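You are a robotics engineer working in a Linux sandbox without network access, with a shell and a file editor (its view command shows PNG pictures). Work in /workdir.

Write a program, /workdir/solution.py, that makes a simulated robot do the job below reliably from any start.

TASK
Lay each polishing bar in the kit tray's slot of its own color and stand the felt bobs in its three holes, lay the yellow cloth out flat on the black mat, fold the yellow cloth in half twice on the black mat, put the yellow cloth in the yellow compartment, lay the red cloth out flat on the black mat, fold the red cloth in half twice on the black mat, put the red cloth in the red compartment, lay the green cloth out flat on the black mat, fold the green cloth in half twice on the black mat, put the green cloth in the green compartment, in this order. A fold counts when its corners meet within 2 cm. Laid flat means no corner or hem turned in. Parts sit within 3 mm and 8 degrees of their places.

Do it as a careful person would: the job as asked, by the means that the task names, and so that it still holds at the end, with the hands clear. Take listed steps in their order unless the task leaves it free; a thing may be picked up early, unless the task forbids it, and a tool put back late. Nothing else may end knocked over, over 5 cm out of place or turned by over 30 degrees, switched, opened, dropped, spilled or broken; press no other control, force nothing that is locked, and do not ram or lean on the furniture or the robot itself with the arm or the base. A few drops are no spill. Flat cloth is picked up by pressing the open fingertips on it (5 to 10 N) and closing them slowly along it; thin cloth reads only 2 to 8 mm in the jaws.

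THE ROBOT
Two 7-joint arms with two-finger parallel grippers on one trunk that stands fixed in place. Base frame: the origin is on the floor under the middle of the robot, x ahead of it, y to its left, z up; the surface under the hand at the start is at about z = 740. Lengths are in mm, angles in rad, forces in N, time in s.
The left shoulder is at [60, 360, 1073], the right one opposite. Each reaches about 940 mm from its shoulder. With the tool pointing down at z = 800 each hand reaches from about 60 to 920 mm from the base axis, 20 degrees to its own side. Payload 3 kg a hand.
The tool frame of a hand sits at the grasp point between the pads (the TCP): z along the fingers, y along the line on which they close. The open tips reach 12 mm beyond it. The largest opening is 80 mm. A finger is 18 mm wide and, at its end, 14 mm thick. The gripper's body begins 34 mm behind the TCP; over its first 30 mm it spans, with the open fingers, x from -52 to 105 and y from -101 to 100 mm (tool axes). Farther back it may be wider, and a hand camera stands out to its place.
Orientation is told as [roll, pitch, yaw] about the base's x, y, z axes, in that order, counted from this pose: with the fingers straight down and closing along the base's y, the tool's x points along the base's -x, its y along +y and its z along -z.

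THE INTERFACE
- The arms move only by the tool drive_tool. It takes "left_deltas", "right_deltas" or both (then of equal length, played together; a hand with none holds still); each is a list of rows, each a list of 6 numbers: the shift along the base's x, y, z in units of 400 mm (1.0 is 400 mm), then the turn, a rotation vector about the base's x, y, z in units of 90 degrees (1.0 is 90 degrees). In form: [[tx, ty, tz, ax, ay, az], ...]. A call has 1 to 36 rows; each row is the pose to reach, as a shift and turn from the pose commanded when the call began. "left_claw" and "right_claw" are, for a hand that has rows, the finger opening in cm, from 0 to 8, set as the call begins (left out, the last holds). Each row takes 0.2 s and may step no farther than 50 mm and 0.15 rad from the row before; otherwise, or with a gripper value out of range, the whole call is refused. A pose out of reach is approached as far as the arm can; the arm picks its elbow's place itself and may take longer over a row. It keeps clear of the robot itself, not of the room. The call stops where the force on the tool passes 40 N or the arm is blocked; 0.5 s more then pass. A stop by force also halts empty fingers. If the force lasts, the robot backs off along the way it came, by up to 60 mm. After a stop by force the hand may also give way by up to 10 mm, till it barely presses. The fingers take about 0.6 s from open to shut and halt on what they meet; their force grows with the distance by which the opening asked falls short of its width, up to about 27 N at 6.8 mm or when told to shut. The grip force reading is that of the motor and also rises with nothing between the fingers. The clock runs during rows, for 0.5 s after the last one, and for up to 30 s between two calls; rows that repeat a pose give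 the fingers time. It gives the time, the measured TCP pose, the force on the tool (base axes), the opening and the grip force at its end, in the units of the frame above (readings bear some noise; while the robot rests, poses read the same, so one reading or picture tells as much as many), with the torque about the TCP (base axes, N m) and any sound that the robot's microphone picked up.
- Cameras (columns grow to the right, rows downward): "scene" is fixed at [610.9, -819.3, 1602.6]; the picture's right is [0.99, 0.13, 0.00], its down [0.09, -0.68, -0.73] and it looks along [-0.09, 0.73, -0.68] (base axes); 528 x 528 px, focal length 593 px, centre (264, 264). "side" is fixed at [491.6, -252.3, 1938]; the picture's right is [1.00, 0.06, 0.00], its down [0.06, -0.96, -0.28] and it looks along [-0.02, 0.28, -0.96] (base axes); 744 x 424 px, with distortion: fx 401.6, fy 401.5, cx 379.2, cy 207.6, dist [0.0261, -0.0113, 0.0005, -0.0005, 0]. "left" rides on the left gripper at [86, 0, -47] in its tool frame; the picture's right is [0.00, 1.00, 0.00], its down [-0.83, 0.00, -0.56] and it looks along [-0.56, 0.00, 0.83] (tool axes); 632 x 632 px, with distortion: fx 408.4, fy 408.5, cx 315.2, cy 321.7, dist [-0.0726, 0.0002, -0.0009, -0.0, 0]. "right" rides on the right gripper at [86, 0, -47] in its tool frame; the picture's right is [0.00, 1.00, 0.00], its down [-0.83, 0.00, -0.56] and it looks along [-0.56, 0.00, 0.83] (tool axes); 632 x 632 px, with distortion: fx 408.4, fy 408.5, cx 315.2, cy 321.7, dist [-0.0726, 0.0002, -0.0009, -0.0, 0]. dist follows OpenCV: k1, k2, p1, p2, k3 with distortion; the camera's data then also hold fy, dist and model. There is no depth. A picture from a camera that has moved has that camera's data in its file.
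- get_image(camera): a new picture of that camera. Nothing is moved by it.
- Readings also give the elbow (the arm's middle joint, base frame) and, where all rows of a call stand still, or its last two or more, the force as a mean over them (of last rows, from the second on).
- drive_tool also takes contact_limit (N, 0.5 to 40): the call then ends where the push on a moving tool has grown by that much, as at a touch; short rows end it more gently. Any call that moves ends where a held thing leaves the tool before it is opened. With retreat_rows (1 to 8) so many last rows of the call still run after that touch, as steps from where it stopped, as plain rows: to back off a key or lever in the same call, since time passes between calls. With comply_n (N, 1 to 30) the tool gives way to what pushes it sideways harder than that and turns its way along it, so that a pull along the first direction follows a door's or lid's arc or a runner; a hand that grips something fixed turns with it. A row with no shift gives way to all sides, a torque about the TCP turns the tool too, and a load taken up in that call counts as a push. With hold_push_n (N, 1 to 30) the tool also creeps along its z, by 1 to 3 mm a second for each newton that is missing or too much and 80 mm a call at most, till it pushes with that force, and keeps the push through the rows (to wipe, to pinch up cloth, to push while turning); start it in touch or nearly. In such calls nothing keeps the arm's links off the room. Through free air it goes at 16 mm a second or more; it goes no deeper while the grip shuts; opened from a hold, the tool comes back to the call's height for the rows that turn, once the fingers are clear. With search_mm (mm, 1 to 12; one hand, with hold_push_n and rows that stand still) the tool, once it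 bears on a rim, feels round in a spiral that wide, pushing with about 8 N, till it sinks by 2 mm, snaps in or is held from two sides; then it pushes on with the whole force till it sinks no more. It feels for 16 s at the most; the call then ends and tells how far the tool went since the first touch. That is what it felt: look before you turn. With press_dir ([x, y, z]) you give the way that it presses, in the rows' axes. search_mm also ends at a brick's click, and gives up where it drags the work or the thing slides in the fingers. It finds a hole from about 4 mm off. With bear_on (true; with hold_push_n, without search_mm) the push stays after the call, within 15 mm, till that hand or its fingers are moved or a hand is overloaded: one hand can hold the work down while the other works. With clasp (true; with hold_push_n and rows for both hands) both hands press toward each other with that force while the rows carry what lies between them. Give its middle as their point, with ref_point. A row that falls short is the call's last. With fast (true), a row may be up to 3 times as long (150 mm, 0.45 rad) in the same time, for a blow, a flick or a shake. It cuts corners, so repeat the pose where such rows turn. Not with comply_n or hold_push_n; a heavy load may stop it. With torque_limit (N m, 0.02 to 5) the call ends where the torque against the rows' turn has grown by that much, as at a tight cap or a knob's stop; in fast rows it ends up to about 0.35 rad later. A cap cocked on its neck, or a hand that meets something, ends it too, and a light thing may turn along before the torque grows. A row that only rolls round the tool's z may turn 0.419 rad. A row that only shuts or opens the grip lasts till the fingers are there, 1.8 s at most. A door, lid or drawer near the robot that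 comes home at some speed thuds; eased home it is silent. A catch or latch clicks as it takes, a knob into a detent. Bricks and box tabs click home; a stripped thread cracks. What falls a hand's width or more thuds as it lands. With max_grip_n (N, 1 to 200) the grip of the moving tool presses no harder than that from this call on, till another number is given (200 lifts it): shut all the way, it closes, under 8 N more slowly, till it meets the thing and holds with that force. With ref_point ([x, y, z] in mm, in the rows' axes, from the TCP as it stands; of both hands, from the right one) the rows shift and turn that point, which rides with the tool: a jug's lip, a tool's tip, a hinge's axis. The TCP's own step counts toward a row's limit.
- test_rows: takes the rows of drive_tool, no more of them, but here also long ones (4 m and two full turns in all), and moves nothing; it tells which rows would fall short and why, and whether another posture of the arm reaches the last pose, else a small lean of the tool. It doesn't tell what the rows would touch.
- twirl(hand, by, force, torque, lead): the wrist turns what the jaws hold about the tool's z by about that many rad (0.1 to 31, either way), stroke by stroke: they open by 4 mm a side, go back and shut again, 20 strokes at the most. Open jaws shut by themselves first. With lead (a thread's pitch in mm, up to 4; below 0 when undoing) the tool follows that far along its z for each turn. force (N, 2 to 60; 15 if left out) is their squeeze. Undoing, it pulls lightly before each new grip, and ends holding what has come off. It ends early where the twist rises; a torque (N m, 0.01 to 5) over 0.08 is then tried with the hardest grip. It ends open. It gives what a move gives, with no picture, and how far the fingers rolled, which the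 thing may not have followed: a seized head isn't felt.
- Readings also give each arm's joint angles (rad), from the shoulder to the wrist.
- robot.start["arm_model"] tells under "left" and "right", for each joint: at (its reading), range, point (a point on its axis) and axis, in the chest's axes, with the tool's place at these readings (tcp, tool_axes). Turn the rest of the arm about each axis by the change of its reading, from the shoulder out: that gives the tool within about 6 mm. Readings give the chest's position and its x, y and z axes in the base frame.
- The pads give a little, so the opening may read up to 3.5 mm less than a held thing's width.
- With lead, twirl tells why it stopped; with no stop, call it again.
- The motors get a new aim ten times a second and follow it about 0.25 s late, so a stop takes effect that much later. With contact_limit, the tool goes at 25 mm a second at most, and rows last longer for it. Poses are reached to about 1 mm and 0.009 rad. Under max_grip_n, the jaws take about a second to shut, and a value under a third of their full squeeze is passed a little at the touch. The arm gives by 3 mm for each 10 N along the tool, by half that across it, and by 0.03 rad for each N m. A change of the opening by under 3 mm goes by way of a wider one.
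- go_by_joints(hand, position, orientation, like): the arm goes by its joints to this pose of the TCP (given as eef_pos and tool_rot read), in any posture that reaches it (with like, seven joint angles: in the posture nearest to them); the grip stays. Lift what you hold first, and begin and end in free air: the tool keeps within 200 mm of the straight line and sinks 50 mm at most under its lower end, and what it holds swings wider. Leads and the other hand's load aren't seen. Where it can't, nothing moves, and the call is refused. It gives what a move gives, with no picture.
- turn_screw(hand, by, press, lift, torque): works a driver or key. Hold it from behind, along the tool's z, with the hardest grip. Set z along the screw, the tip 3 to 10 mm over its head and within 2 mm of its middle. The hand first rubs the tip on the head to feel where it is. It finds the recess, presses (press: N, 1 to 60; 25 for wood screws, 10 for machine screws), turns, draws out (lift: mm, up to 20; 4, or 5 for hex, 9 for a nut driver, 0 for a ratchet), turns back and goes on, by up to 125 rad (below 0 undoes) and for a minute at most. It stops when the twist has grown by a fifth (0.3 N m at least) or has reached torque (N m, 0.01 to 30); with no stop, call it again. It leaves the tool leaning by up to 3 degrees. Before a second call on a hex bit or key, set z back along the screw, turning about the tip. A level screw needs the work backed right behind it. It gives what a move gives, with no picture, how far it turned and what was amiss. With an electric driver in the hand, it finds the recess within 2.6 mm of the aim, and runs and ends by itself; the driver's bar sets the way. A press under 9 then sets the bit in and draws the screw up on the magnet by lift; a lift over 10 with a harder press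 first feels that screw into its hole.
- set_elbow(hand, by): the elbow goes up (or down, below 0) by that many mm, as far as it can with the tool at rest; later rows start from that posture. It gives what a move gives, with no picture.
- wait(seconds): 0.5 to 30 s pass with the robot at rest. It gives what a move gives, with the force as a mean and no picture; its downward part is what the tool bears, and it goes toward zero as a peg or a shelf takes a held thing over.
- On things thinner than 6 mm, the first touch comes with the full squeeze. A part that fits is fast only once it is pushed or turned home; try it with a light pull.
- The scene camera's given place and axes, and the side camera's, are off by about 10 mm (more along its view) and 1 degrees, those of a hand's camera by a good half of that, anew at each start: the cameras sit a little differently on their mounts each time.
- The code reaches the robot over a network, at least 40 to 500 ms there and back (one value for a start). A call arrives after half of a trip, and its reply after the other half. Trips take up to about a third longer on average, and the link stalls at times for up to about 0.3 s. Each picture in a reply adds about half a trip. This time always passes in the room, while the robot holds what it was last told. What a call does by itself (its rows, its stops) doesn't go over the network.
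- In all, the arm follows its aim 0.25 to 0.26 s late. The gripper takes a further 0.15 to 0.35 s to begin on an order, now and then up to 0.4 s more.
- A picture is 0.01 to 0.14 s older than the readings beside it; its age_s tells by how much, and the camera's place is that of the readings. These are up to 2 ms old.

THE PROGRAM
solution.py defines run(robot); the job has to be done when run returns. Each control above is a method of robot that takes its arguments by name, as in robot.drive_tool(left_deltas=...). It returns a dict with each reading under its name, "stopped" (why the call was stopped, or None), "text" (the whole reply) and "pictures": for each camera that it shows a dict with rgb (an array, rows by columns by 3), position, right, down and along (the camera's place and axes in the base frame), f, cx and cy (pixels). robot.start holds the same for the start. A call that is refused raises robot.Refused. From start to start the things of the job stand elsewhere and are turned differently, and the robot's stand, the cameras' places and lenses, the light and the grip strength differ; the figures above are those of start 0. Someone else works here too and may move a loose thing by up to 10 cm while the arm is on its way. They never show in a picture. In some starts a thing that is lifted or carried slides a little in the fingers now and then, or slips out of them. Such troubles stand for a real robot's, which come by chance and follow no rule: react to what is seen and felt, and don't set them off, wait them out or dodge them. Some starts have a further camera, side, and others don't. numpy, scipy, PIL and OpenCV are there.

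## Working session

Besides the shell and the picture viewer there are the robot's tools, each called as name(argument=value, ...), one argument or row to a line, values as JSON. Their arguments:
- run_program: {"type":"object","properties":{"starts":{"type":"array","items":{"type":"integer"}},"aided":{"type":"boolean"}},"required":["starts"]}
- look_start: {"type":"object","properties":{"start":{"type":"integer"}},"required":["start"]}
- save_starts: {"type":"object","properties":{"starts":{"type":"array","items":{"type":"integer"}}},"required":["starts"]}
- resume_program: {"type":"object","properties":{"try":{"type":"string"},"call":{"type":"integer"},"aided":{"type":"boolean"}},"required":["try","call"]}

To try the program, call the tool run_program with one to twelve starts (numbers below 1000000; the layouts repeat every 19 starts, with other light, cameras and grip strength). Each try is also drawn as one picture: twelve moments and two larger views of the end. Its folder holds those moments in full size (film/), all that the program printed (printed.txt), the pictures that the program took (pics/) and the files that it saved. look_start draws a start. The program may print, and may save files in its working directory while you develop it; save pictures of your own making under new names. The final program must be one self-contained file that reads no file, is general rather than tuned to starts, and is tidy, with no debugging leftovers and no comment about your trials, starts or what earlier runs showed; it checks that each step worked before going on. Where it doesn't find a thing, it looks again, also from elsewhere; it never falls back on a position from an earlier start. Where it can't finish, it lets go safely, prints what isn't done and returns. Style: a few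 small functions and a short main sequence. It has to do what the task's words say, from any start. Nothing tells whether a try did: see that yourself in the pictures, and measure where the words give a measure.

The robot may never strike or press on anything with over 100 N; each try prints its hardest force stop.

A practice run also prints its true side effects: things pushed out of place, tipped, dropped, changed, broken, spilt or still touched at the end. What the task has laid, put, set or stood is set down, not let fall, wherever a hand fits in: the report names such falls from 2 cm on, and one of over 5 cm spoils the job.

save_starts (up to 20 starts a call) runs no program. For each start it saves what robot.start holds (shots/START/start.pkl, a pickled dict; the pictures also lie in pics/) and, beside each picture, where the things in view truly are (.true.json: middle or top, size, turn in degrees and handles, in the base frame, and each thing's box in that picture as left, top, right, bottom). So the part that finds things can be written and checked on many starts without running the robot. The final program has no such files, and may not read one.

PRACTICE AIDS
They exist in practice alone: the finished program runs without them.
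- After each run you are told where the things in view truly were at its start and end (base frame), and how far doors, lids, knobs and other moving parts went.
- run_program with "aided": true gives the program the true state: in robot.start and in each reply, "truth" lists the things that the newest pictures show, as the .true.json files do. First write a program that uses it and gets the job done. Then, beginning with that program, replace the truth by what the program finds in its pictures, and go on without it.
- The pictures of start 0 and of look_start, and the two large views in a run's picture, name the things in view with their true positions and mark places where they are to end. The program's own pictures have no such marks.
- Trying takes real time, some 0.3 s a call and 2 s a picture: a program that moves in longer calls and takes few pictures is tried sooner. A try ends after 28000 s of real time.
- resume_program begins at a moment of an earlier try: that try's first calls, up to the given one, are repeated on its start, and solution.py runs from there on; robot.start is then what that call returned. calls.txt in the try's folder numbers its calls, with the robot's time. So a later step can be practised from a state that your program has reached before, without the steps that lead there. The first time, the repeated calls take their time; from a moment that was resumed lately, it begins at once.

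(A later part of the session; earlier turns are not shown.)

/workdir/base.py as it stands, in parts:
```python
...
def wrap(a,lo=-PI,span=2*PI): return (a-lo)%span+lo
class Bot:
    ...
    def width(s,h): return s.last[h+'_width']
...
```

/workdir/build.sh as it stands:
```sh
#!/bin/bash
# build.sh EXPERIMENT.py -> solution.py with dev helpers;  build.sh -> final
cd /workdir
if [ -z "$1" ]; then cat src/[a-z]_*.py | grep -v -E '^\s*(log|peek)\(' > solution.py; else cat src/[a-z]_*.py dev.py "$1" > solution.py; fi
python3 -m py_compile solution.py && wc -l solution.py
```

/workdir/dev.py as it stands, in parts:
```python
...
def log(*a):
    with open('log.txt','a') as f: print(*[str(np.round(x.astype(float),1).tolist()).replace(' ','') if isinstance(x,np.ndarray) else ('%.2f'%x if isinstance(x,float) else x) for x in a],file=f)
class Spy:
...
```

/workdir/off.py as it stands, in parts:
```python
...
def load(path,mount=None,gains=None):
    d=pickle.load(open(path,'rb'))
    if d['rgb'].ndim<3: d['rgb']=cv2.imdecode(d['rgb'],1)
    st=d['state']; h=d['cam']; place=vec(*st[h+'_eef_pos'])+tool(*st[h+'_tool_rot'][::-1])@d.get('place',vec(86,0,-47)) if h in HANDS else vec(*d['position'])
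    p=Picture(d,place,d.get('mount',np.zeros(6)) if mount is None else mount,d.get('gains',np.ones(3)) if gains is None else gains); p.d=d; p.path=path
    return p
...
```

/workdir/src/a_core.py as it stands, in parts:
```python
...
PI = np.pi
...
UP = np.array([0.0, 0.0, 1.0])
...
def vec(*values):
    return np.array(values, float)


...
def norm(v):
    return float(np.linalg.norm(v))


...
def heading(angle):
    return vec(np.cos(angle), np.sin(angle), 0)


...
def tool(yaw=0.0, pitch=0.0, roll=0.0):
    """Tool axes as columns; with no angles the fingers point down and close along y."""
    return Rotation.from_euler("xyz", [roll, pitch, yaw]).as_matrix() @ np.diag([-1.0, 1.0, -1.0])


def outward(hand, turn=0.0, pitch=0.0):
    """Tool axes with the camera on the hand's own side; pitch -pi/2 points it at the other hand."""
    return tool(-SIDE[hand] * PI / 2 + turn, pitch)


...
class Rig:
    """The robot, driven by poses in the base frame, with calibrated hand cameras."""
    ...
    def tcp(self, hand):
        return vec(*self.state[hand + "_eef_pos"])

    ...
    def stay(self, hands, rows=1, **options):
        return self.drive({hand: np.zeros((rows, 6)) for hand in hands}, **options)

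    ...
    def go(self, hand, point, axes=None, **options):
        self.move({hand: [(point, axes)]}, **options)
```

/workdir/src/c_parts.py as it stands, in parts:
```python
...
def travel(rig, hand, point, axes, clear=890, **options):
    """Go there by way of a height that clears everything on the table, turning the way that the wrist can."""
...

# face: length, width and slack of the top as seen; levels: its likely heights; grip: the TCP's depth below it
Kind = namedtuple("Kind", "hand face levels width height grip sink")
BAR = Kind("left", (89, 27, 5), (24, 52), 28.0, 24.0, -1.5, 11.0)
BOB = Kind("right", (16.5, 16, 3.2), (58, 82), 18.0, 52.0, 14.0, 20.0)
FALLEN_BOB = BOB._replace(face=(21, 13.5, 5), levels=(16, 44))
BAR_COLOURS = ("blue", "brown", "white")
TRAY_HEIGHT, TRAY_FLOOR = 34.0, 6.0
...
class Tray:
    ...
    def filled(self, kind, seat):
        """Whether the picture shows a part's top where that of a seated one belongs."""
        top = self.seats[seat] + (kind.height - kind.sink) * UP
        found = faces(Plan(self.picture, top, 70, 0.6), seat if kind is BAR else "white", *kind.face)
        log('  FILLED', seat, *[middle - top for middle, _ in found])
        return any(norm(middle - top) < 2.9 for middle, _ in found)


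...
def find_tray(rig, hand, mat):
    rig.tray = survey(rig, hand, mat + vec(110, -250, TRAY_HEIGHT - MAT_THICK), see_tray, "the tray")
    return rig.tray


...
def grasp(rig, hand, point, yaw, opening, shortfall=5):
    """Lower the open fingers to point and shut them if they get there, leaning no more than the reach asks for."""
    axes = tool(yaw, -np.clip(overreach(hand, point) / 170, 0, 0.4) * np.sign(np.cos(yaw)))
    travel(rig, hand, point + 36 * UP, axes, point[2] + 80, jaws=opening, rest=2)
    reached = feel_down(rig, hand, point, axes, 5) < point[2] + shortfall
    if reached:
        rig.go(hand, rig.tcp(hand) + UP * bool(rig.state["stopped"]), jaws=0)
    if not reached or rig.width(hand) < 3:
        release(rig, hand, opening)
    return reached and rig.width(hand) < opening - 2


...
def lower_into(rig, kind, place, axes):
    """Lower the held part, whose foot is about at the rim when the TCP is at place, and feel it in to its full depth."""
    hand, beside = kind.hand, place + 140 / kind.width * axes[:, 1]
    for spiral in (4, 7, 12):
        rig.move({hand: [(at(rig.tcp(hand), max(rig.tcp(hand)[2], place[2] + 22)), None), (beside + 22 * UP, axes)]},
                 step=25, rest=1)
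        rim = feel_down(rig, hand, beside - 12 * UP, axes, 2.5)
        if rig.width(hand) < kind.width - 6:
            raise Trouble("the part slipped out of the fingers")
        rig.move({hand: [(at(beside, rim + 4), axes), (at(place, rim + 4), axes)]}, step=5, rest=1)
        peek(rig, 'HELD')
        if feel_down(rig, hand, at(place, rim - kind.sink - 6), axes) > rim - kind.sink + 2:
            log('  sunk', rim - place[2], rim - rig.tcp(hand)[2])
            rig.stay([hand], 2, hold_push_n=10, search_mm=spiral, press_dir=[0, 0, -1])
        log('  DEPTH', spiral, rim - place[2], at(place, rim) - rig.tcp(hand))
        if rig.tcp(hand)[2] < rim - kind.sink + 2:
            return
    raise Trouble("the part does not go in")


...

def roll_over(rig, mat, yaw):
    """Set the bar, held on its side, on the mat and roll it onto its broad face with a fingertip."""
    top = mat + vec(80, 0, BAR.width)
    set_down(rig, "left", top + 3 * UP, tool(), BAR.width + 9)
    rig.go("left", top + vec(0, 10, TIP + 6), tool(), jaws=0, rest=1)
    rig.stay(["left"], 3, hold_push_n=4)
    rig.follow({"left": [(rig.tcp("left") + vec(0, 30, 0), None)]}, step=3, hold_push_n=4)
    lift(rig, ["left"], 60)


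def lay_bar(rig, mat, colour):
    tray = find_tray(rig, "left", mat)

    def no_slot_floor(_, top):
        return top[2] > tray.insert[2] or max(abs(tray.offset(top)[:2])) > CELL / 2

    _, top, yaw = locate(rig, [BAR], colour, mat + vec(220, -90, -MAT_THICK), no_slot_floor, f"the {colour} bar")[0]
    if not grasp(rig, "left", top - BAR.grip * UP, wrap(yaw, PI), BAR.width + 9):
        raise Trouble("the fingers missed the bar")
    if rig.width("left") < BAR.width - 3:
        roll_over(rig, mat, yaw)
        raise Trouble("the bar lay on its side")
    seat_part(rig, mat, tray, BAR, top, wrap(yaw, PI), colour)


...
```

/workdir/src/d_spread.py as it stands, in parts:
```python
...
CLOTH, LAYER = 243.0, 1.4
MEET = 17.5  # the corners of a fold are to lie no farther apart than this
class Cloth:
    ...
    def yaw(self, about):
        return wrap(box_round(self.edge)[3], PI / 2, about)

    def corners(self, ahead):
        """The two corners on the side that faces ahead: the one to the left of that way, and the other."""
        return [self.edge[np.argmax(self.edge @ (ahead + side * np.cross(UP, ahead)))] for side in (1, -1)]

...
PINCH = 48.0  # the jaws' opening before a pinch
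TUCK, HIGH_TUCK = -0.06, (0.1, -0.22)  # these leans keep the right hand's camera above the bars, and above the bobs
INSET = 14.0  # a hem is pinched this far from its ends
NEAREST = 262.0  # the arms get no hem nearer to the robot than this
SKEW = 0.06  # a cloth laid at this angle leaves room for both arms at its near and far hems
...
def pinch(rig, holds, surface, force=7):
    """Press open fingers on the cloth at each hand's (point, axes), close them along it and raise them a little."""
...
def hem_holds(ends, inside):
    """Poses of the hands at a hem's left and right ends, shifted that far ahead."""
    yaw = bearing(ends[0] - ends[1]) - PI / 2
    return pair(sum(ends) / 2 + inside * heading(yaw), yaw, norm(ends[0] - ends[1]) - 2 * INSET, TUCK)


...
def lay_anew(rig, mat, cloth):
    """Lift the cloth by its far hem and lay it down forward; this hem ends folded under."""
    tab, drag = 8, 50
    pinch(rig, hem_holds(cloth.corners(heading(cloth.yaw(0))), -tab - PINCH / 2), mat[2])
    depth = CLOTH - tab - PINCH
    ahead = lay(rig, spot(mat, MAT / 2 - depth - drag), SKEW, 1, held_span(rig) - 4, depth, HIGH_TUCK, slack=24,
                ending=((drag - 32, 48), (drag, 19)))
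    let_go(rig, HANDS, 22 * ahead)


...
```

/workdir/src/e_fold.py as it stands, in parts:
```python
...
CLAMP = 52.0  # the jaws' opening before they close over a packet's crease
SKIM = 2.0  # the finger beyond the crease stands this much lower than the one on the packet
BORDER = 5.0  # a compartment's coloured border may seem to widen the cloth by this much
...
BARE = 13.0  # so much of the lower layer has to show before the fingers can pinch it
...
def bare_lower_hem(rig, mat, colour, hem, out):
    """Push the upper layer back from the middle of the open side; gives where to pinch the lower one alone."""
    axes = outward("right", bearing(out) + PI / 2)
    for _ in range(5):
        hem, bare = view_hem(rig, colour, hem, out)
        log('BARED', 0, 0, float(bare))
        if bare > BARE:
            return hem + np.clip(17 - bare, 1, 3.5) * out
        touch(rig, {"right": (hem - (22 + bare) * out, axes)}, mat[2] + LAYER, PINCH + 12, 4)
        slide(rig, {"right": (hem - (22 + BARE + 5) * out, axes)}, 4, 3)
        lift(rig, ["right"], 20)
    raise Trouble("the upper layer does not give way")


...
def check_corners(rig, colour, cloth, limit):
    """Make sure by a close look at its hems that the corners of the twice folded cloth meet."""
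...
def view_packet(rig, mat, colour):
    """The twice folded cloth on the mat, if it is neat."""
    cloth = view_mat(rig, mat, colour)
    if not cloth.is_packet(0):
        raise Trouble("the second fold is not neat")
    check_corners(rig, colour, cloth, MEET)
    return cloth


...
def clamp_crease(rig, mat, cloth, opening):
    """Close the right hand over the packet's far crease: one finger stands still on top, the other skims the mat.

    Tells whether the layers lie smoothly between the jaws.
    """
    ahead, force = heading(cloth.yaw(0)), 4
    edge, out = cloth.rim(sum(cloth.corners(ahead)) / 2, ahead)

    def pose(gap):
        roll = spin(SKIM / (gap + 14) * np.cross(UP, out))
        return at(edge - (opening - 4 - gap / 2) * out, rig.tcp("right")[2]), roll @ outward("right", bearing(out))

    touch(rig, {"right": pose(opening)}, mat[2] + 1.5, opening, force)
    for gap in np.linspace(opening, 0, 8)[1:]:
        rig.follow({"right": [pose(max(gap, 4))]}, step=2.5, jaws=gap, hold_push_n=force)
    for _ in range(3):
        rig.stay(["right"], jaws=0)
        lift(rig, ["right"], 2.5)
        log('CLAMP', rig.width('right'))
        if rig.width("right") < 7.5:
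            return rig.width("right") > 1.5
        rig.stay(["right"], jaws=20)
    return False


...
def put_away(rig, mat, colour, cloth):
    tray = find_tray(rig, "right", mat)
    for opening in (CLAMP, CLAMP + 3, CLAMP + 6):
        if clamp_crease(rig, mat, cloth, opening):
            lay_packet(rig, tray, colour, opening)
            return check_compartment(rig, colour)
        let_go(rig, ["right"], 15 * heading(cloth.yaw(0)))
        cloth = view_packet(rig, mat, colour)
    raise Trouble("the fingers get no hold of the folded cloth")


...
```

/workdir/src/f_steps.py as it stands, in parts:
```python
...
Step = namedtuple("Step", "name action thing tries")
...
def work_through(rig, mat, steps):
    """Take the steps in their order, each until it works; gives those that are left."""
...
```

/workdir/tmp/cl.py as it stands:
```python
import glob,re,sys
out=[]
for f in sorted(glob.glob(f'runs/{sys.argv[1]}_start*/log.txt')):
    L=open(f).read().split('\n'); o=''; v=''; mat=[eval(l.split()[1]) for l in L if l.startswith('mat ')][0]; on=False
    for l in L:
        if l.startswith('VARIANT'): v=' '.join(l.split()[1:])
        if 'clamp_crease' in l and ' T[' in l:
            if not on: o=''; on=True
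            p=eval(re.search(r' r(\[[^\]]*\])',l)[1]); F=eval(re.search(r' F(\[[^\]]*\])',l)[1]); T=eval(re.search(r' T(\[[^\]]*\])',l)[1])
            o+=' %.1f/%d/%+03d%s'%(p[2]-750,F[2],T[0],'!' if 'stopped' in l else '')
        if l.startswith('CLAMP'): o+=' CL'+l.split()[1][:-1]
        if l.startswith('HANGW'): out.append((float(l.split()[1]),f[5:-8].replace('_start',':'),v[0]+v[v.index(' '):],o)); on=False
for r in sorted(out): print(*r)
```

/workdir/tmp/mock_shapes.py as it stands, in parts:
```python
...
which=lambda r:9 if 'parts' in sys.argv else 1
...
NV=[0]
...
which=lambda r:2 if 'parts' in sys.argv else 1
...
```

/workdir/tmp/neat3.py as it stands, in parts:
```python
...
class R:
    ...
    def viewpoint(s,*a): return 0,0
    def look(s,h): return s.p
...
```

```bash
cd /workdir && python3 tmp/cl.py '02[67]' | cut -c1-220; cat tmp/mock.py | head -80
```

```text
2.3 026:3 g 1.20 52  7.0/4/-15 7.1/6/-14 7.0/4/-09 7.2/4/-07 7.4/3/+02 7.1/3/+07 7.9/4/+04 7.9/3/+06 CL2.3
2.5 026:6 r 1.20 52  7.2/4/-10 6.9/4/-09 7.1/3/-04 6.9/3/-03 7.1/3/+01 7.2/4/-02 7.5/4/+03 7.6/4/+05 CL8.2 CL2.5
2.6 026:15 r 2.00 44  6.7/4/-08 6.9/4/-06 6.9/3/+01 7.0/4/-04 7.0/4/-04 7.4/1/-04! 7.2/4/+00 7.1/6/+02 CL2.6
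2.7 027:0 r 56  6.8/4/-15 6.8/4/-09 7.0/3/-05 7.1/4/-03 7.0/4/-06 7.0/4/-04 7.3/5/-01 7.5/4/+03 CL4.3
2.8 026:0 r 1.20 44  7.0/4/-11 7.0/4/-05 7.2/5/-08 7.2/4/-06 7.0/5/-05 7.5/3/+00 7.1/4/-01 7.1/4/-01 CL9.0 CL5.8
2.9 026:17 y 2.00 44  6.6/6/-07 6.9/4/-03 6.9/5/-04 7.0/4/-08 7.1/4/+00 7.4/2/+04! 7.2/2/+04 7.8/4/+03 CL3.8
2.9 027:1 r 52  7.0/4/-05 6.7/2/-04 6.9/4/+00 7.0/4/+00 6.8/3/+01 6.9/4/-02 7.2/5/+05 7.3/4/+06 CL3.3
2.9 027:5 g 52  6.8/4/-05 6.6/3/-10 6.9/3/-01 6.7/3/-05 6.9/4/-02 7.5/5/+01 7.9/2/+01! 8.0/2/-04 CL2.9
3.0 026:2 r 1.20 52  7.1/4/-10 7.0/4/-05 7.1/4/-08 7.3/3/+01 7.3/3/+00 7.2/4/-03 7.4/4/-02 7.5/3/+01 CL3.6
3.0 027:4 y 56  6.8/3/-12 6.8/3/-05 6.9/6/-09 6.8/2/-04 6.9/5/+03 7.1/4/+00 7.2/4/+03 7.4/4/+05 CL3.0
3.0 027:5 g 56  6.8/3/+00 6.7/4/-08 6.7/4/-04 7.1/3/-01 7.1/3/+00 7.1/4/-02 7.2/4/+02 7.1/4/+03 CL3.0
3.1 027:11 y 56  6.6/4/-11 6.7/3/-06 6.9/4/-07 6.9/4/-02 6.7/4/-07 7.2/3/-01 7.4/0/+00! 7.3/2/-01 CL3.1
3.2 027:11 y 52  6.8/5/-09 6.7/3/-07 6.7/5/-11 6.8/3/+00 7.1/4/-02 7.0/4/+01 7.2/4/+03 7.1/4/+04 CL3.2
3.6 026:5 y 2.00 44  6.7/4/-03 6.8/4/-09 6.8/3/-09 6.9/5/-06 6.9/3/-03 7.4/7/+13 7.0/4/+01 7.3/5/+07 CL9.1 CL3.9
4.0 026:4 r 2.00 52  7.2/3/-15 6.9/3/-08 6.8/3/-04 7.0/4/-04 6.8/5/-08 6.9/4/-02 7.1/4/+01 6.9/4/+01 CL4.0
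5.6 026:10 r 2.00 52  6.7/4/-03 6.7/4/+00 6.6/4/-06 6.9/3/+00 6.9/3/-04 6.8/6/-03 7.1/4/+00 7.2/5/+05 CL5.6
5.6 027:16 y 52  6.6/5/-13 6.7/4/-05 6.8/4/-04 6.8/4/-05 6.8/3/-04 7.0/4/-03 7.0/4/-02 7.1/3/+03 CL5.6
5.8 027:0 r 52  6.6/6/-04 6.9/4/-08 6.9/4/+03 7.0/3/-04 6.9/5/-04 6.8/4/+03 7.1/3/-03 7.1/4/+11 CL7.8 CL5.8
5.8 027:1 r 52  6.6/5/-13 6.8/5/-09 6.7/4/-04 6.9/3/-04 6.9/4/-01 6.8/4/+01 7.0/5/+03 6.9/4/+01 CL5.9
6.1 027:13 y 52  6.5/3/-08 6.8/4/-08 6.9/3/-01 6.8/5/-02 6.8/3/-02 6.8/4/-03 7.2/2/+01 7.2/4/+03 CL6.2
6.2 026:1 y 2.00 52  6.4/4/-12 6.7/4/-04 6.7/4/-04 6.6/5/-05 6.9/4/-03 6.7/4/-04 7.1/4/+03 7.1/4/+06 CL6.3
6.3 026:0 g 2.00 52  6.8/6/-03 7.1/2/-05 6.7/3/-01 6.9/5/-04 7.1/5/-03 6.8/5/+01 7.0/3/-02 7.3/3/+00 CL8.2 CL6.3
6.6 027:0 y 56  6.5/6/-22 6.6/6/-14 7.0/3/-07 6.8/3/-05 6.9/4/-01 7.1/2/+01 7.0/3/-02 7.5/5/+02 CL7.0
6.6 027:15 y 52  6.6/6/-04 6.9/4/-07 7.0/3/-05 6.9/3/-01 6.8/4/-04 7.0/5/-04 7.0/4/+03 7.2/4/+01 CL6.7
7.0 027:13 r 56  6.9/4/-13 6.9/3/-10 6.9/4/-06 6.7/4/-06 6.8/3/-03 6.7/4/-01 7.2/4/-04 7.2/4/-01 CL7.4
7.2 027:9 g 56  6.7/3/-11 6.8/4/-09 6.6/3/-03 6.7/5/+02 7.0/3/-02 6.9/3/-02 7.2/4/+00 7.0/4/+03 CL7.4
9.8 026:8 r 2.00 44  6.6/5/-15 6.9/3/-06 6.9/2/-04 6.9/4/-05 6.9/4/+00 7.3/6/+26 7.2/4/+06 7.3/3/+10 CL10.0 CL10.2 CL9.9
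11.6 026:4 g 2.00 44  6.6/6/-12 7.0/4/-05 6.7/5/-06 6.9/4/+01 7.2/4/-04 7.1/4/+00 7.5/6/+12 7.6/4/+12 CL12.4 CL11.9 CL11.9
import pickle,sys,os
src=open('/workdir/solution.py').read(); os.makedirs('/tmp/mock',exist_ok=True); os.chdir('/tmp/mock'); open('log.txt','w')
exec(compile(src,'solution.py','exec'))
import glob
class Mock:
    class Refused(Exception): pass
    def __init__(s):
        s.start=pickle.load(open(sorted(glob.glob('/workdir/shots/0/start.pkl'))[0],'rb')); s.st={k:v for k,v in s.start.items() if k!='pictures'}; s.st['text']=''; s.st['stopped']=None; s.w=2.0
    def drive_tool(s,**kw):
        st=dict(s.st)
        for h in HANDS:
            if h+'_deltas' in kw:
                R=np.array(kw[h+'_deltas'])*np.repeat([400,PI/2],3); assert 1<=len(R)<=36; P=np.vstack([np.zeros(6),R])
                assert np.linalg.norm(np.diff(P[:,:3],axis=0),axis=1).max()<=50, 'long'
                r=Rotation.from_rotvec(P[:,3:]); assert (r[1:]*r[:-1].inv()).magnitude().max()<=.15,'turn'
                st[h+'_eef_pos']=(vec(*st[h+'_eef_pos'])+R[-1,:3]).tolist()
                ax=spin(R[-1,3:])@tool(*st[h+'_tool_rot'][::-1]); st[h+'_tool_rot']=Rotation.from_matrix(ax@np.diag([-1.,1,-1])).as_euler('xyz').tolist()
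                if h+'_claw' in kw: assert 0<=kw[h+'_claw']<=8; st[h+'_width']=max(round(kw[h+'_claw']*10,1),s.w); n=len(R)
                n=len(R); h0=h
        st['stopped']='touch' if 'contact_limit' in kw else None
        if kw.get('contact_limit')==2.5 and s.w>10: st[h0+'_eef_pos'][2]+=12
        st['t']+=n*.2+.8; st['text']=' '.join('%s%s'%(h[0],np.round(st[h+'_tool_rot'],2).tolist()) for h in HANDS if h+'_deltas' in kw).replace(', ',','); s.st=st; return st
    def go_by_joints(s,hand,position,orientation,like): s.st=dict(s.st); s.st[hand+'_joint angles']=like; return s.st
    def test_rows(s,**k): return {'text':'fine'}
    def __getattr__(s,k): return lambda **kw:1/0
    def wait(s,seconds): return s.st
    def get_image(s,camera): return {'pictures':s.start['pictures']}
def rect(mid,yaw,L,W,near,reach,cell):
    class P: pass
    pl=Plan.__new__(Plan); pl.corner=near-vec(reach,reach,0); pl.cell=cell; st=np.arange(0,2*reach,cell)
    pl.points=pl.corner+np.stack(np.meshgrid(st,st,[0.],indexing='ij'),-1)[:,:,0]; q=(pl.points-mid)@spin(UP*yaw)
    pl.rgb=np.zeros(pl.points.shape,np.float32)+100; pl.seen=np.ones(q.shape[:2],bool)
    return Cloth(pl,(np.abs(q[...,0])<L/2)&(np.abs(q[...,1])<W/2))
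MAT0=vec(480,130,742.4); SH=[(0.,243,243)]
calibrate=lambda rig:MAT0.copy()
def see_cloth(p,c,near,reach=320): return rect(MAT0,*SH[0],near,reach,1.)
def see_tray(p,near): return Tray(p,{c:vec(530,-122+52*i,774) for c,i in zip(BAR_COLOURS,(-1,0,1))})
NL=[0]
def locate(rig,kinds,colour,near,wanted,what):
    NL[0]+=1; kind=kinds[NL[0]%len(kinds)]; survey(rig,kind.hand,near,lambda p,t:1,''); rig.robot._r.w=kind.width-1.5; wanted(kind,near); return [(kind,near+vec(10,10,kind.levels[0]),.1)]
Tray.filled=lambda s,k,seat:'seat_part' in [f.name for f in traceback.extract_stack()]
def lowest_tip(rig,h,c): return rig.tcp(h)-vec(0,0,310)
def wrapf(name,shape):
    f=globals()[name]
    def g(*a,**k):
        r=f(*a,**k); SH[0]=shape; return r
    globals()[name]=g
exec(open('/workdir/tmp/mock_shapes.py').read())
run(Mock())
```

```bash
cd /workdir && mkdir -p old/v27 && cp src/*.py old/v27/ && python3 - <<'E'
import json,glob
for s in range(19):
    fs=glob.glob(f'shots/{s}/**/*scene.true.json',recursive=True)
    T=json.load(open(fs[0]))
    T=T if isinstance(T,list) else T.get('things',T)
    o=[]
    for t in T:
        if ('polishing bar' in t['name'] or t['name']=='kit tray') and 'centre' in t: o.append('%s%s/%d'%(t['name'][:2],[int(x) for x in t['centre'][:2]],t.get('yaw',0)))
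    print(s,*o)
E
grep -n -E "grasp|TROUBLE|SEEN|DEPTH|sunk" runs/027_start7/log.txt | cut -c1-170 | head -40
```

```text
0 wh[732, 62]/-96 br[690, 1]/-97 bl[714, 140]/-94
1 wh[714, 56]/-87 br[690, -2]/-92 bl[722, 137]/-81
2 wh[690, 58]/-87 br[701, 0]/-83 bl[736, 131]/-77
3 wh[680, 59]/-82 br[712, 5]/-87 bl[692, 132]/-108
4 wh[693, 59]/-78 br[731, -1]/-95 bl[741, 123]/-82
5 wh[717, 60]/-82 br[701, 3]/-83 bl[699, 124]/-73
6 wh[684, 70]/-95 br[678, 6]/-93 bl[697, 130]/-88
7 wh[707, 57]/-77 br[690, -2]/-92 bl[738, 131]/-76
8 wh[721, 51]/-81 br[690, -2]/-92 bl[709, 144]/-91
9 wh[691, 50]/-83 br[690, -2]/-92 bl[738, 111]/-79
10 wh[720, 54]/-89 br[700, 5]/-93 bl[698, 123]/-72
11 wh[723, 64]/-84 br[712, 13]/-88 bl[713, 138]/-93
12 wh[727, 52]/-78 br[706, -3]/-92 bl[695, 126]/-87
13 wh[729, 57]/-81 br[690, -2]/-92 bl[732, 120]/-99
14 wh[723, 61]/-80 br[677, 1]/-95 bl[728, 134]/-92
15 wh[676, 103]/-84 br[640, 48]/-92 bl[694, 154]/-88
16 wh[729, 58]/-76 br[686, 1]/-91 bl[695, 145]/-90
17 wh[784, 114]/-91 br[789, 52]/-88 bl[764, 173]/-109
18 wh[728, 70]/-93 br[706, 8]/-95 bl[696, 130]/-95
30:  SEEN the blue bar 89 [737.1,130.6,763.6] [737.3,131.0,763.6] [736.8,130.1,763.6] 0.19
31:t52 lay_bar/grasp/travel n10 l[738.9,132.1,800.1] F[0,0,0] w36.8 g0 
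32:t54 lay_bar/grasp/feel_down n8 l[736.7,131.4,766.4] F[0,1,0] w36.8 g0 
33:t56 lay_bar/grasp n1 l[736.7,131.3,766.5] F[0,0,0] w27.6 g26 
42:  sunk 0.00 0.30
44:  DEPTH 4 0.00 [-0.0,0.2,5.9]
49:  sunk 1.70 4.40
51:  DEPTH 7 1.70 [-5.4,-2.7,14.0]
64:  SEEN the brown bar 89 [689.4,-1.9,763.6] [689.1,-1.2,763.6] [689.7,-2.5,763.6] 0.28
65:t113 lay_bar/grasp/travel n8 l[686.7,-4.5,800.5] F[-1,0,0] w36.7 g0 
66:t114 lay_bar/grasp/feel_down n8 l[688.2,-1.3,786.3] F[1,0,2] w36.7 g0 stopped in row 5 (left hand): the force on the tool changed by as much as was asked; the commande
67:t115 lay_bar/grasp/release n1 l[688.1,-1.5,786.3] F[1,0,0] w36.7 g0 
68:t117 lay_bar/grasp/release/lift n4 l[687.9,-0.1,857.2] F[0,1,0] w36.7 g0 
69:TROUBLE lay_bar brown the fingers missed the bar
81:  SEEN the brown bar 89 [689.4,-2.1,763.6] [689.5,-1.8,763.6] [689.3,-2.5,763.6] 0.11
82:t138 lay_bar/grasp/travel n8 l[693.9,-2.8,801.3] F[0,-1,-1] w36.6 g0 
83:t140 lay_bar/grasp/feel_down n8 l[691.0,-3.3,786.3] F[1,0,0] w36.6 g0 stopped in row 5 (left hand): the force on the tool changed by as much as was asked; the commande
84:t141 lay_bar/grasp/release n1 l[691.0,-3.4,786.3] F[0,0,1] w36.6 g0 
85:t142 lay_bar/grasp/release/lift n4 l[690.2,-3.4,854.6] F[1,0,0] w36.6 g0 
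86:TROUBLE lay_bar brown the fingers missed the bar
98:  SEEN the brown bar 89 [689.3,-1.6,763.6] [689.3,-1.5,763.6] [689.3,-1.8,763.6] 0.02
99:t163 lay_bar/grasp/travel n8 l[692.1,0.6,798.4] F[0,0,0] w36.6 g0 
100:t165 lay_bar/grasp/feel_down n7 l[690.2,-0.4,786.2] F[1,0,1] w36.8 g0 stopped in row 5 (left hand): the force on the tool changed by as much as was asked; the command
101:t166 lay_bar/grasp/release n1 l[690.1,-0.4,786.2] F[0,0,0] w36.8 g0 
102:t167 lay_bar/grasp/release/lift n4 l[689.4,-0.4,857.1] F[-1,-1,-1] w36.5 g0 
103:TROUBLE lay_bar brown the fingers missed the bar
115:  SEEN the brown bar 89 [689.5,-1.6,763.6] [689.5,-1.4,763.6] [689.4,-1.8,763.6] 0.05
116:t187 lay_bar/grasp/travel n8 l[686.9,-2.2,798.0] F[-1,0,0] w36.4 g0 
117:t189 lay_bar/grasp/feel_down n7 l[689.3,-2.6,786.0] F[0,1,2] w36.4 g0 stopped in row 5 (left hand): the force on the tool changed by as much as was asked; the command
118:t190 lay_bar/grasp/release n1 l[689.3,-2.6,786.0] F[-1,0,0] w36.4 g0 
119:t191 lay_bar/grasp/release/lift n4 l[688.5,-3.2,856.6] F[0,-1,0] w36.4 g0 
120:TROUBLE lay_bar brown the fingers missed the bar
132:  SEEN the brown bar 89 [689.3,-1.7,763.6] [689.0,-0.8,763.6] [689.6,-2.7,763.6] 0.30
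133:t210 lay_bar/grasp/travel n8 l[689.9,-0.1,803.2] F[0,0,0] w36.5 g0 
134:t212 lay_bar/grasp/feel_down n8 l[690.6,-1.8,785.9] F[0,0,1] w36.8 g0 stopped in row 5 (left hand): the force on the tool changed by as much as was asked; the command
135:t213 lay_bar/grasp/release n1 l[690.7,-1.8,785.9] F[0,1,1] w36.8 g0 
136:t215 lay_bar/grasp/release/lift n4 l[690.1,-1.3,856.8] F[1,0,-1] w36.6 g0 
137:TROUBLE lay_bar brown the fingers missed the bar
149:  SEEN the brown bar 89 [689.6,-1.7,763.6] [689.5,-1.3,763.6] [689.7,-2.1,763.6] 0.07
150:t234 lay_bar/grasp/travel n8 l[691.5,-0.9,799.3] F[0,1,0] w36.4 g0 
```

```bash
cd /workdir && grep -n -E "grasp|TROUBLE|SEEN|DEPTH|sunk|FILLED|DONE" runs/027_start13/log.txt | cut -c1-150 | head -70
```

```text
30:  SEEN the blue bar 89 [730.7,119.2,763.2] [730.8,119.4,763.2] [730.7,119.0,763.2] 0.04
31:t51 lay_bar/grasp/travel n10 l[732.9,121.5,799.6] F[-1,0,1] w37.5 g0 
32:t53 lay_bar/grasp/feel_down n8 l[728.7,118.2,765.5] F[0,-1,0] w37.5 g0 
33:t54 lay_bar/grasp n1 l[728.6,118.3,765.5] F[0,0,1] w27.2 g23 
42:  sunk 0.30 1.10
44:  DEPTH 4 0.30 [0.4,-0.1,11.2]
49:  FILLED blue [0.3,-0.3,0.0]
50:DONE blue True
57:  SEEN the brown bar 89 [689.5,-2.5,763.2] [689.1,-2.0,763.2] [690.0,-3.0,763.2] 0.41
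58:t84 lay_bar/grasp/travel n8 l[689.5,-2.5,798.9] F[0,0,0] w36.6 g0 
59:t86 lay_bar/grasp/feel_down n7 l[689.1,-2.1,767.0] F[0,1,0] w36.7 g0 stopped in row 7 (left hand): the force on the tool changed by as much as was 
60:t88 lay_bar/grasp n1 l[688.3,-3.3,768.0] F[0,-1,1] w27.7 g24 
69:  DEPTH 4 -0.10 [-0.0,-0.1,10.8]
74:  FILLED brown [0.2,-0.4,0.0]
75:DONE brown True
82:  SEEN the white bar 89 [727.8,56.7,763.2] [727.9,56.9,763.2] [727.7,56.6,763.2] 0.11
83:t114 lay_bar/grasp/travel n9 l[731.0,58.9,803.0] F[0,0,0] w36.6 g0 
84:t117 lay_bar/grasp/feel_down n8 l[726.5,55.8,761.2] F[-1,0,0] w36.6 g0 
85:t118 lay_bar/grasp n1 l[726.6,56.1,761.2] F[0,0,0] w27.8 g24 
94:  DEPTH 4 -0.10 [0.5,0.6,9.0]
99:  sunk 0.10 1.50
101:  DEPTH 7 0.10 [0.9,-0.2,9.0]
106:  DEPTH 12 0.00 [0.6,-0.1,9.0]
111:TROUBLE lay_bar white the part does not go in
123:  SEEN the white bar 89 [562.8,130.8,763.2] [562.8,130.0,763.2] [562.8,131.6,763.2] 0.00
124:t174 lay_bar/grasp/travel n9 l[564.9,132.2,800.1] F[-1,0,0] w36.6 g0 
125:t176 lay_bar/grasp/feel_down n8 l[561.8,130.1,765.1] F[0,1,0] w36.6 g0 
126:t178 lay_bar/grasp n1 l[561.6,130.1,765.1] F[0,0,0] w27.7 g24 
135:  DEPTH 4 -3.50 [0.5,-0.6,9.3]
140:  FILLED white [-0.4,-0.1,0.0]
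141:DONE white True
145:  FILLED 0
146:  FILLED 1
147:  FILLED 2
152:  SEEN a felt bob 16.50 [743.6,-145.8,797.2] [744.0,-146.4,797.2] [743.2,-145.2,797.2] 0.36
153:  SEEN a felt bob 16.50 [747.8,-66.4,797.2] [748.0,-67.2,797.2] [747.6,-65.6,797.2] 0.18
154:  SEEN a felt bob 16.50 [745.7,-106.3,797.2] [745.8,-107.0,797.2] [745.6,-105.6,797.2] 0.09
155:t211 stand_bob/take_standing/grasp/travel n9 r[745.3,-148.2,820.4] F[0,0,0] w25.7 g0 
156:t213 stand_bob/take_standing/grasp/feel_down n8 r[743.9,-144.0,783.3] F[-1,0,0] w25.7 g0 
157:t215 stand_bob/take_standing/grasp n1 r[743.7,-144.1,782.8] F[0,0,0] w17.0 g25 
166:  sunk -0.10 6.60
168:  DEPTH 4 -0.10 [-0.2,0.5,21.5]
173:  FILLED 0 [0.8,2.3,0.0] [62.0,-61.6,0.0]
174:DONE 0 True
177:  FILLED 0 [0.5,2.3,0.0] [61.4,-61.6,0.0]
178:  FILLED 1 [0.2,-49.3,0.0]
179:  FILLED 2
184:  SEEN a felt bob 16.50 [747.7,-66.3,797.2] [747.8,-67.0,797.2] [747.6,-65.6,797.2] 0.08
185:  SEEN a felt bob 16.50 [745.6,-106.2,797.2] [745.7,-106.7,797.2] [745.6,-105.6,797.2] 0.03
186:t261 stand_bob/take_standing/grasp/travel n9 r[745.4,-105.9,818.4] F[0,-1,0] w26.2 g0 
187:t263 stand_bob/take_standing/grasp/feel_down n8 r[745.4,-105.3,785.4] F[0,0,1] w26.2 g0 
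188:t265 stand_bob/take_standing/grasp n1 r[745.5,-105.6,785.4] F[-1,1,0] w17.4 g24 
197:  sunk 0.10 10.90
199:  DEPTH 4 0.10 [0.4,0.5,20.7]
204:  FILLED 1 [-1.0,-52.6,0.0] [-0.4,-0.7,0.0]
205:DONE 1 True
208:  FILLED 0 [-0.8,0.3,0.0] [-0.1,51.8,0.0] [62.3,-61.6,0.0]
209:  FILLED 1 [-1.2,-51.6,0.0] [-0.4,-0.1,0.0]
210:  FILLED 2 [-1.0,-52.3,0.0] [62.0,60.5,0.0]
215:  SEEN a felt bob 16.50 [747.6,-66.8,797.2] [747.6,-67.2,797.2] [747.6,-66.4,797.2] 0.01
216:t310 stand_bob/take_standing/grasp/travel n9 r[749.0,-64.0,819.3] F[0,0,-1] w25.8 g0 
217:t313 stand_bob/take_standing/grasp/feel_down n8 r[747.9,-68.7,784.8] F[1,0,0] w25.8 g0 
218:t314 stand_bob/take_standing/grasp n1 r[747.9,-68.8,784.8] F[1,0,0] w17.4 g24 
227:  sunk -0.30 0.40
229:  DEPTH 4 -0.30 [2.3,-3.1,20.3]
234:  FILLED 2 [-0.7,-52.0,0.0] [-1.0,0.5,0.0]
235:DONE 2 True
435:DONE yellow True
621:DONE red True
```

```bash
cd /workdir && python3 - <<'E'
import re
def sub(f,a,b):
    s=open(f).read(); assert s.count(a)==1,(f,a,s.count(a)); open(f,'w').write(s.replace(a,b))
f='src/c_parts.py'
sub(f,'''# face: length, width and slack of the top as seen; levels: its likely heights; grip: the TCP's depth below it
Kind = namedtuple("Kind", "hand face levels width height grip sink")
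BAR = Kind("left", (89, 27, 5), (24, 52), 28.0, 24.0, -1.5, 11.0)
BOB = Kind("right", (16.5, 16, 3.2), (58, 82), 18.0, 52.0, 14.0, 20.0)''',
'''# face: length, width and slack of the top as seen; levels: its likely heights; grip: the TCP's depth below it;
# sink: how deep the part goes into its seat; play: how far the top of a seated one may lie off the middle
Kind = namedtuple("Kind", "hand face levels width height grip sink play")
BAR = Kind("left", (89, 27, 5), (24, 52), 28.0, 24.0, -2.0, 11.0, 2.9)
BOB = Kind("right", (16.5, 16, 3.2), (58, 82), 18.0, 52.0, 14.0, 20.0, 5.0)''')
sub(f,'BAR_COLOURS = ("blue", "brown", "white")','BAR_COLOURS = ("brown", "white", "blue")')
sub(f,'norm(middle - top) < 2.9','norm(middle - top) < kind.play')
sub(f,'''    travel(rig, hand, point + 36 * UP, axes, point[2] + 80, jaws=opening, rest=2)
    reached''','''    travel(rig, hand, point + 44 * UP, axes, point[2] + 80, jaws=opening, rest=1)
    for height in (38, 32):  # short, slow moves take up the play of the arm
        rig.go(hand, point + height * UP, axes, step=3)
    reached''')
sub(f,'''        if rig.tcp(hand)[2] < rim - kind.sink + 2:
            return''','''        if rig.tcp(hand)[2] < rim - kind.sink + 3:
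            return''')
sub(f,'def roll_over(rig, mat, yaw):','def roll_over(rig, mat):')
sub(f,'roll_over(rig, mat, yaw)','roll_over(rig, mat)')
sub(f,'''    if not grasp(rig, "left", top - BAR.grip * UP, wrap(yaw, PI), BAR.width + 9):
''','''    grips = (top + along * heading(yaw) - BAR.grip * UP for along in (0, -18, 18))
    if not any(grasp(rig, "left", point, wrap(yaw, PI), BAR.width + 8) for point in grips):
''')
f='src/d_spread.py'
sub(f,'''    tab, drag = 8, 50
    pinch(rig, hem_holds(cloth.corners(heading(cloth.yaw(0))), -tab - PINCH / 2), mat[2])
    depth = CLOTH - tab - PINCH
''','''    pinch(rig, hem_holds(cloth.corners(heading(cloth.yaw(0))), -TAB - PINCH / 2), mat[2])
    depth, drag = CLOTH - TAB - PINCH, 50
''')
sub(f,'''INSET = 14.0  # a hem is pinched this far from its ends
''','''INSET, TAB = 14.0, 13.0  # a hem is pinched this far from its ends, and so much of it sticks out
''')
f='src/e_fold.py'
sub(f,'''    Tells whether the layers lie smoothly between the jaws.
    """
    ahead, force = heading(cloth.yaw(0)), 4
''','''    Gives the thickness of what lies between the jaws.
    """
    ahead, force = heading(cloth.yaw(0)), CLAMP_FORCE
''')
sub(f,'''        if rig.width("right") < 7.5:
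            return rig.width("right") > 1.5
        rig.stay(["right"], jaws=20)
    return False
''','''        if rig.width("right") < 7.5:
            return rig.width("right")
        rig.stay(["right"], jaws=20)
    return 0.0
''')
sub(f,'''    for opening in (CLAMP, CLAMP + 3, CLAMP + 6):
        if clamp_crease(rig, mat, cloth, opening):
''','''    for opening, layers in ((CLAMP, 3.5), (CLAMP + 3, 3.5), (CLAMP, 1), (CLAMP + 6, 1)):
        if clamp_crease(rig, mat, cloth, opening) > layers * LAYER:
''')
sub(f,'SKIM = 2.0 ','CLAMP_FORCE = 4.0\nAIM = 5\nSKIM = 2.0 ')
sub(f,'(22 + BARE + 5)','(22 + BARE + AIM)')
sub(f,'''    check_corners(rig, colour, cloth, MEET)
    return cloth''','''    check_corners(rig, colour, cloth, MEET)
    peek(rig, 'PACKET', cloth)
    return cloth''')
E
cat > exp/e18.py <<'E'
class Stop(BaseException): pass
CAP=1400; NV=[0]
_dt=Spy.drive_tool
def _dt2(s,**kw):
    if s.last['t']>CAP: raise Stop()
    return _dt(s,**kw)
Spy.drive_tool=_dt2
def peek(rig,tag,x=None):
    global TAB,SKIM,CLAMP_FORCE,AIM
    if tag=='TRY' and x.action is pack_cloth:
        if rig.state['t']>CAP-200: raise Stop()
        NV[0]+=1; TAB=(13,17)[NV[0]%2]; SKIM,CLAMP_FORCE=((2.6,4),(2.0,5.5),(2.6,5.5))[NV[0]%3]; AIM=(5,3)[NV[0]//2%2]; log('VARIANT',x.thing,TAB,SKIM,CLAMP_FORCE,AIM)
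    if tag=='PACKET':
        c=x.corners(-heading(x.yaw(0)))
        rig.go('right',*rig.viewpoint('right',(c[0]+c[1])/2,185,tool(0.3,-.38)),rest=1); rig.look('right'); rig.go('right',rig.tcp('right')+vec(60,0,40),outward('right'))
_su=set_up
def set_up(rig):
    mat=_su(rig); log('mat',mat); return mat
_run=run
def run(robot):
    robot=Spy(robot); w=which(robot)
    NV[0]=w; log('layout',w)
    try:
        if w not in (7,16,14,18):
            rig=Rig(robot); mat=set_up(rig); find_tray(rig,'right',mat)
            order=[('yellow','red','green','yellow'),('yellow','green','red','yellow'),('red','yellow','green','yellow')][w%3]
            work_through(rig,mat,[Step(f'the {c} cloth',pack_cloth,c,5) for c in order])
        else: _run(robot)
    except Stop: log('CAP')
    except Exception: log(traceback.format_exc())
E
./build.sh exp/e18.py && ./py tmp/mock.py | tail; grep -E "TROUBLE|Trace|Error|DONE|peek|CLAMP" /tmp/mock/log.txt | head -20; cat tmp/mock_shapes.py
```

```text
1475 solution.py
the yellow cloth: done
the green cloth: done
the red cloth: done
the yellow cloth: done
t239 fold_again/view_packet/peek n6 r[365.8,114.2,836.3] F[0,0,0] w80.0 g0  r[0.0,-0.38,0.3]
  pic 14 right fold_again/view_packet/peek
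t242 fold_again/view_packet/peek n10 r[425.8,114.2,876.3] F[0,0,0] w80.0 g0  r[0.0,0.0,1.57]
CLAMP 6.00
DONE yellow True
t506 fold_again/view_packet/peek n6 r[365.8,114.2,836.3] F[0,0,0] w80.0 g0  r[0.0,-0.38,0.3]
  pic 29 right fold_again/view_packet/peek
t508 fold_again/view_packet/peek n10 r[425.8,114.2,876.3] F[0,0,0] w80.0 g0  r[0.0,0.0,1.57]
CLAMP 6.00
DONE green True
t790 fold_again/view_packet/peek n6 r[365.8,114.2,836.3] F[0,0,0] w80.0 g0  r[0.0,-0.38,0.3]
  pic 47 right fold_again/view_packet/peek
t792 fold_again/view_packet/peek n10 r[425.8,114.2,876.3] F[0,0,0] w80.0 g0  r[0.0,0.0,1.57]
CLAMP 6.00
DONE red True
t1056 fold_again/view_packet/peek n6 r[365.8,114.2,836.3] F[0,0,0] w80.0 g0  r[0.0,-0.38,0.3]
  pic 65 right fold_again/view_packet/peek
t1059 fold_again/view_packet/peek n10 r[425.8,114.2,876.3] F[0,0,0] w80.0 g0  r[0.0,0.0,1.57]
CLAMP 6.00
DONE yellow True
def shape_in(name,shape,w=2.):
    f=globals()[name]
    def g(rig,*a,**k):
        rig.robot._r.w=w; L=globals()['let_go']
        def lg(*a,**k): L(*a,**k); SH[0]=shape()
        globals()['let_go']=lg
        try: return f(rig,*a,**k)
        finally: globals()['let_go']=L
    g.__name__=name; globals()[name]=g
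shape_in('lay_flat',lambda:(0.1,243,243)); shape_in('fold_once',lambda:(FOLD_YAW,126,243)); shape_in('fold_again',lambda:(0,123,126)); shape_in('put_away',lambda:(0,123,126),6.)
coloured=lambda rgb,c:np.ones(rgb.shape[:2])
which=lambda r:9 if 'parts' in sys.argv else 1
CAP=1e9
_pa=patches
def patches(m,least=20):
    if least!=600: return _pa(m,least)
    m=np.zeros(m.shape,bool); m[200:304,244:256]=1; m[200:248,232:268]=1; return [m]
_sags=sags
sags=lambda *a:_sags(*a) and False
NV=[0]
def lies_on(s,m): NV[0]+=1; return NV[0]>1
Cloth.lies_on=lies_on
_hi=hem_insets; NH=[0]
def hem_insets(*a):
    NH[0]+=1; return _hi(*a)*0+(0,10,15)[(NH[0]-1)%3]
def see_packet(p,c,near): return rect(near,0,123,126,near,110,1.)
which=lambda r:2 if 'parts' in sys.argv else 1
if 'tray' in sys.argv:
    _sc=see_cloth
    def see_cloth(p,c,near,reach=320):
        return rect(vec(500,-260,750),0,150,126,near,900,2.) if 0 else rect(vec(500,-260,750),0,150,126,vec(500,-260,750),reach,1.) if 'find_cloth' in [f.name for f in traceback.extract_stack()] else _sc(p,c,near,reach)solution.py:1451: UserWarning: Gimbal lock detected. Setting third angle to zero since it is not possible to uniquely determine all angles.
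```

```bash
cd /workdir && sed -i "s/which=lambda r:2 if 'parts'/which=lambda r:7 if 'parts'/" tmp/mock_shapes.py && ./py tmp/mock.py parts 2>&1| tail -12; grep -E "TROUBLE|Trace|Error" /tmp/mock/log.txt | head
```

```text
solution.py:1451: UserWarning: Gimbal lock detected. Setting third angle to zero since it is not possible to uniquely determine all angles.
laying the brown bar: done
laying the white bar: done
laying the blue bar: done
standing bob 1: done
standing bob 2: done
standing bob 3: done
packing the yellow cloth: done
packing the red cloth: done
packing the green cloth: done
the kit is packed
```

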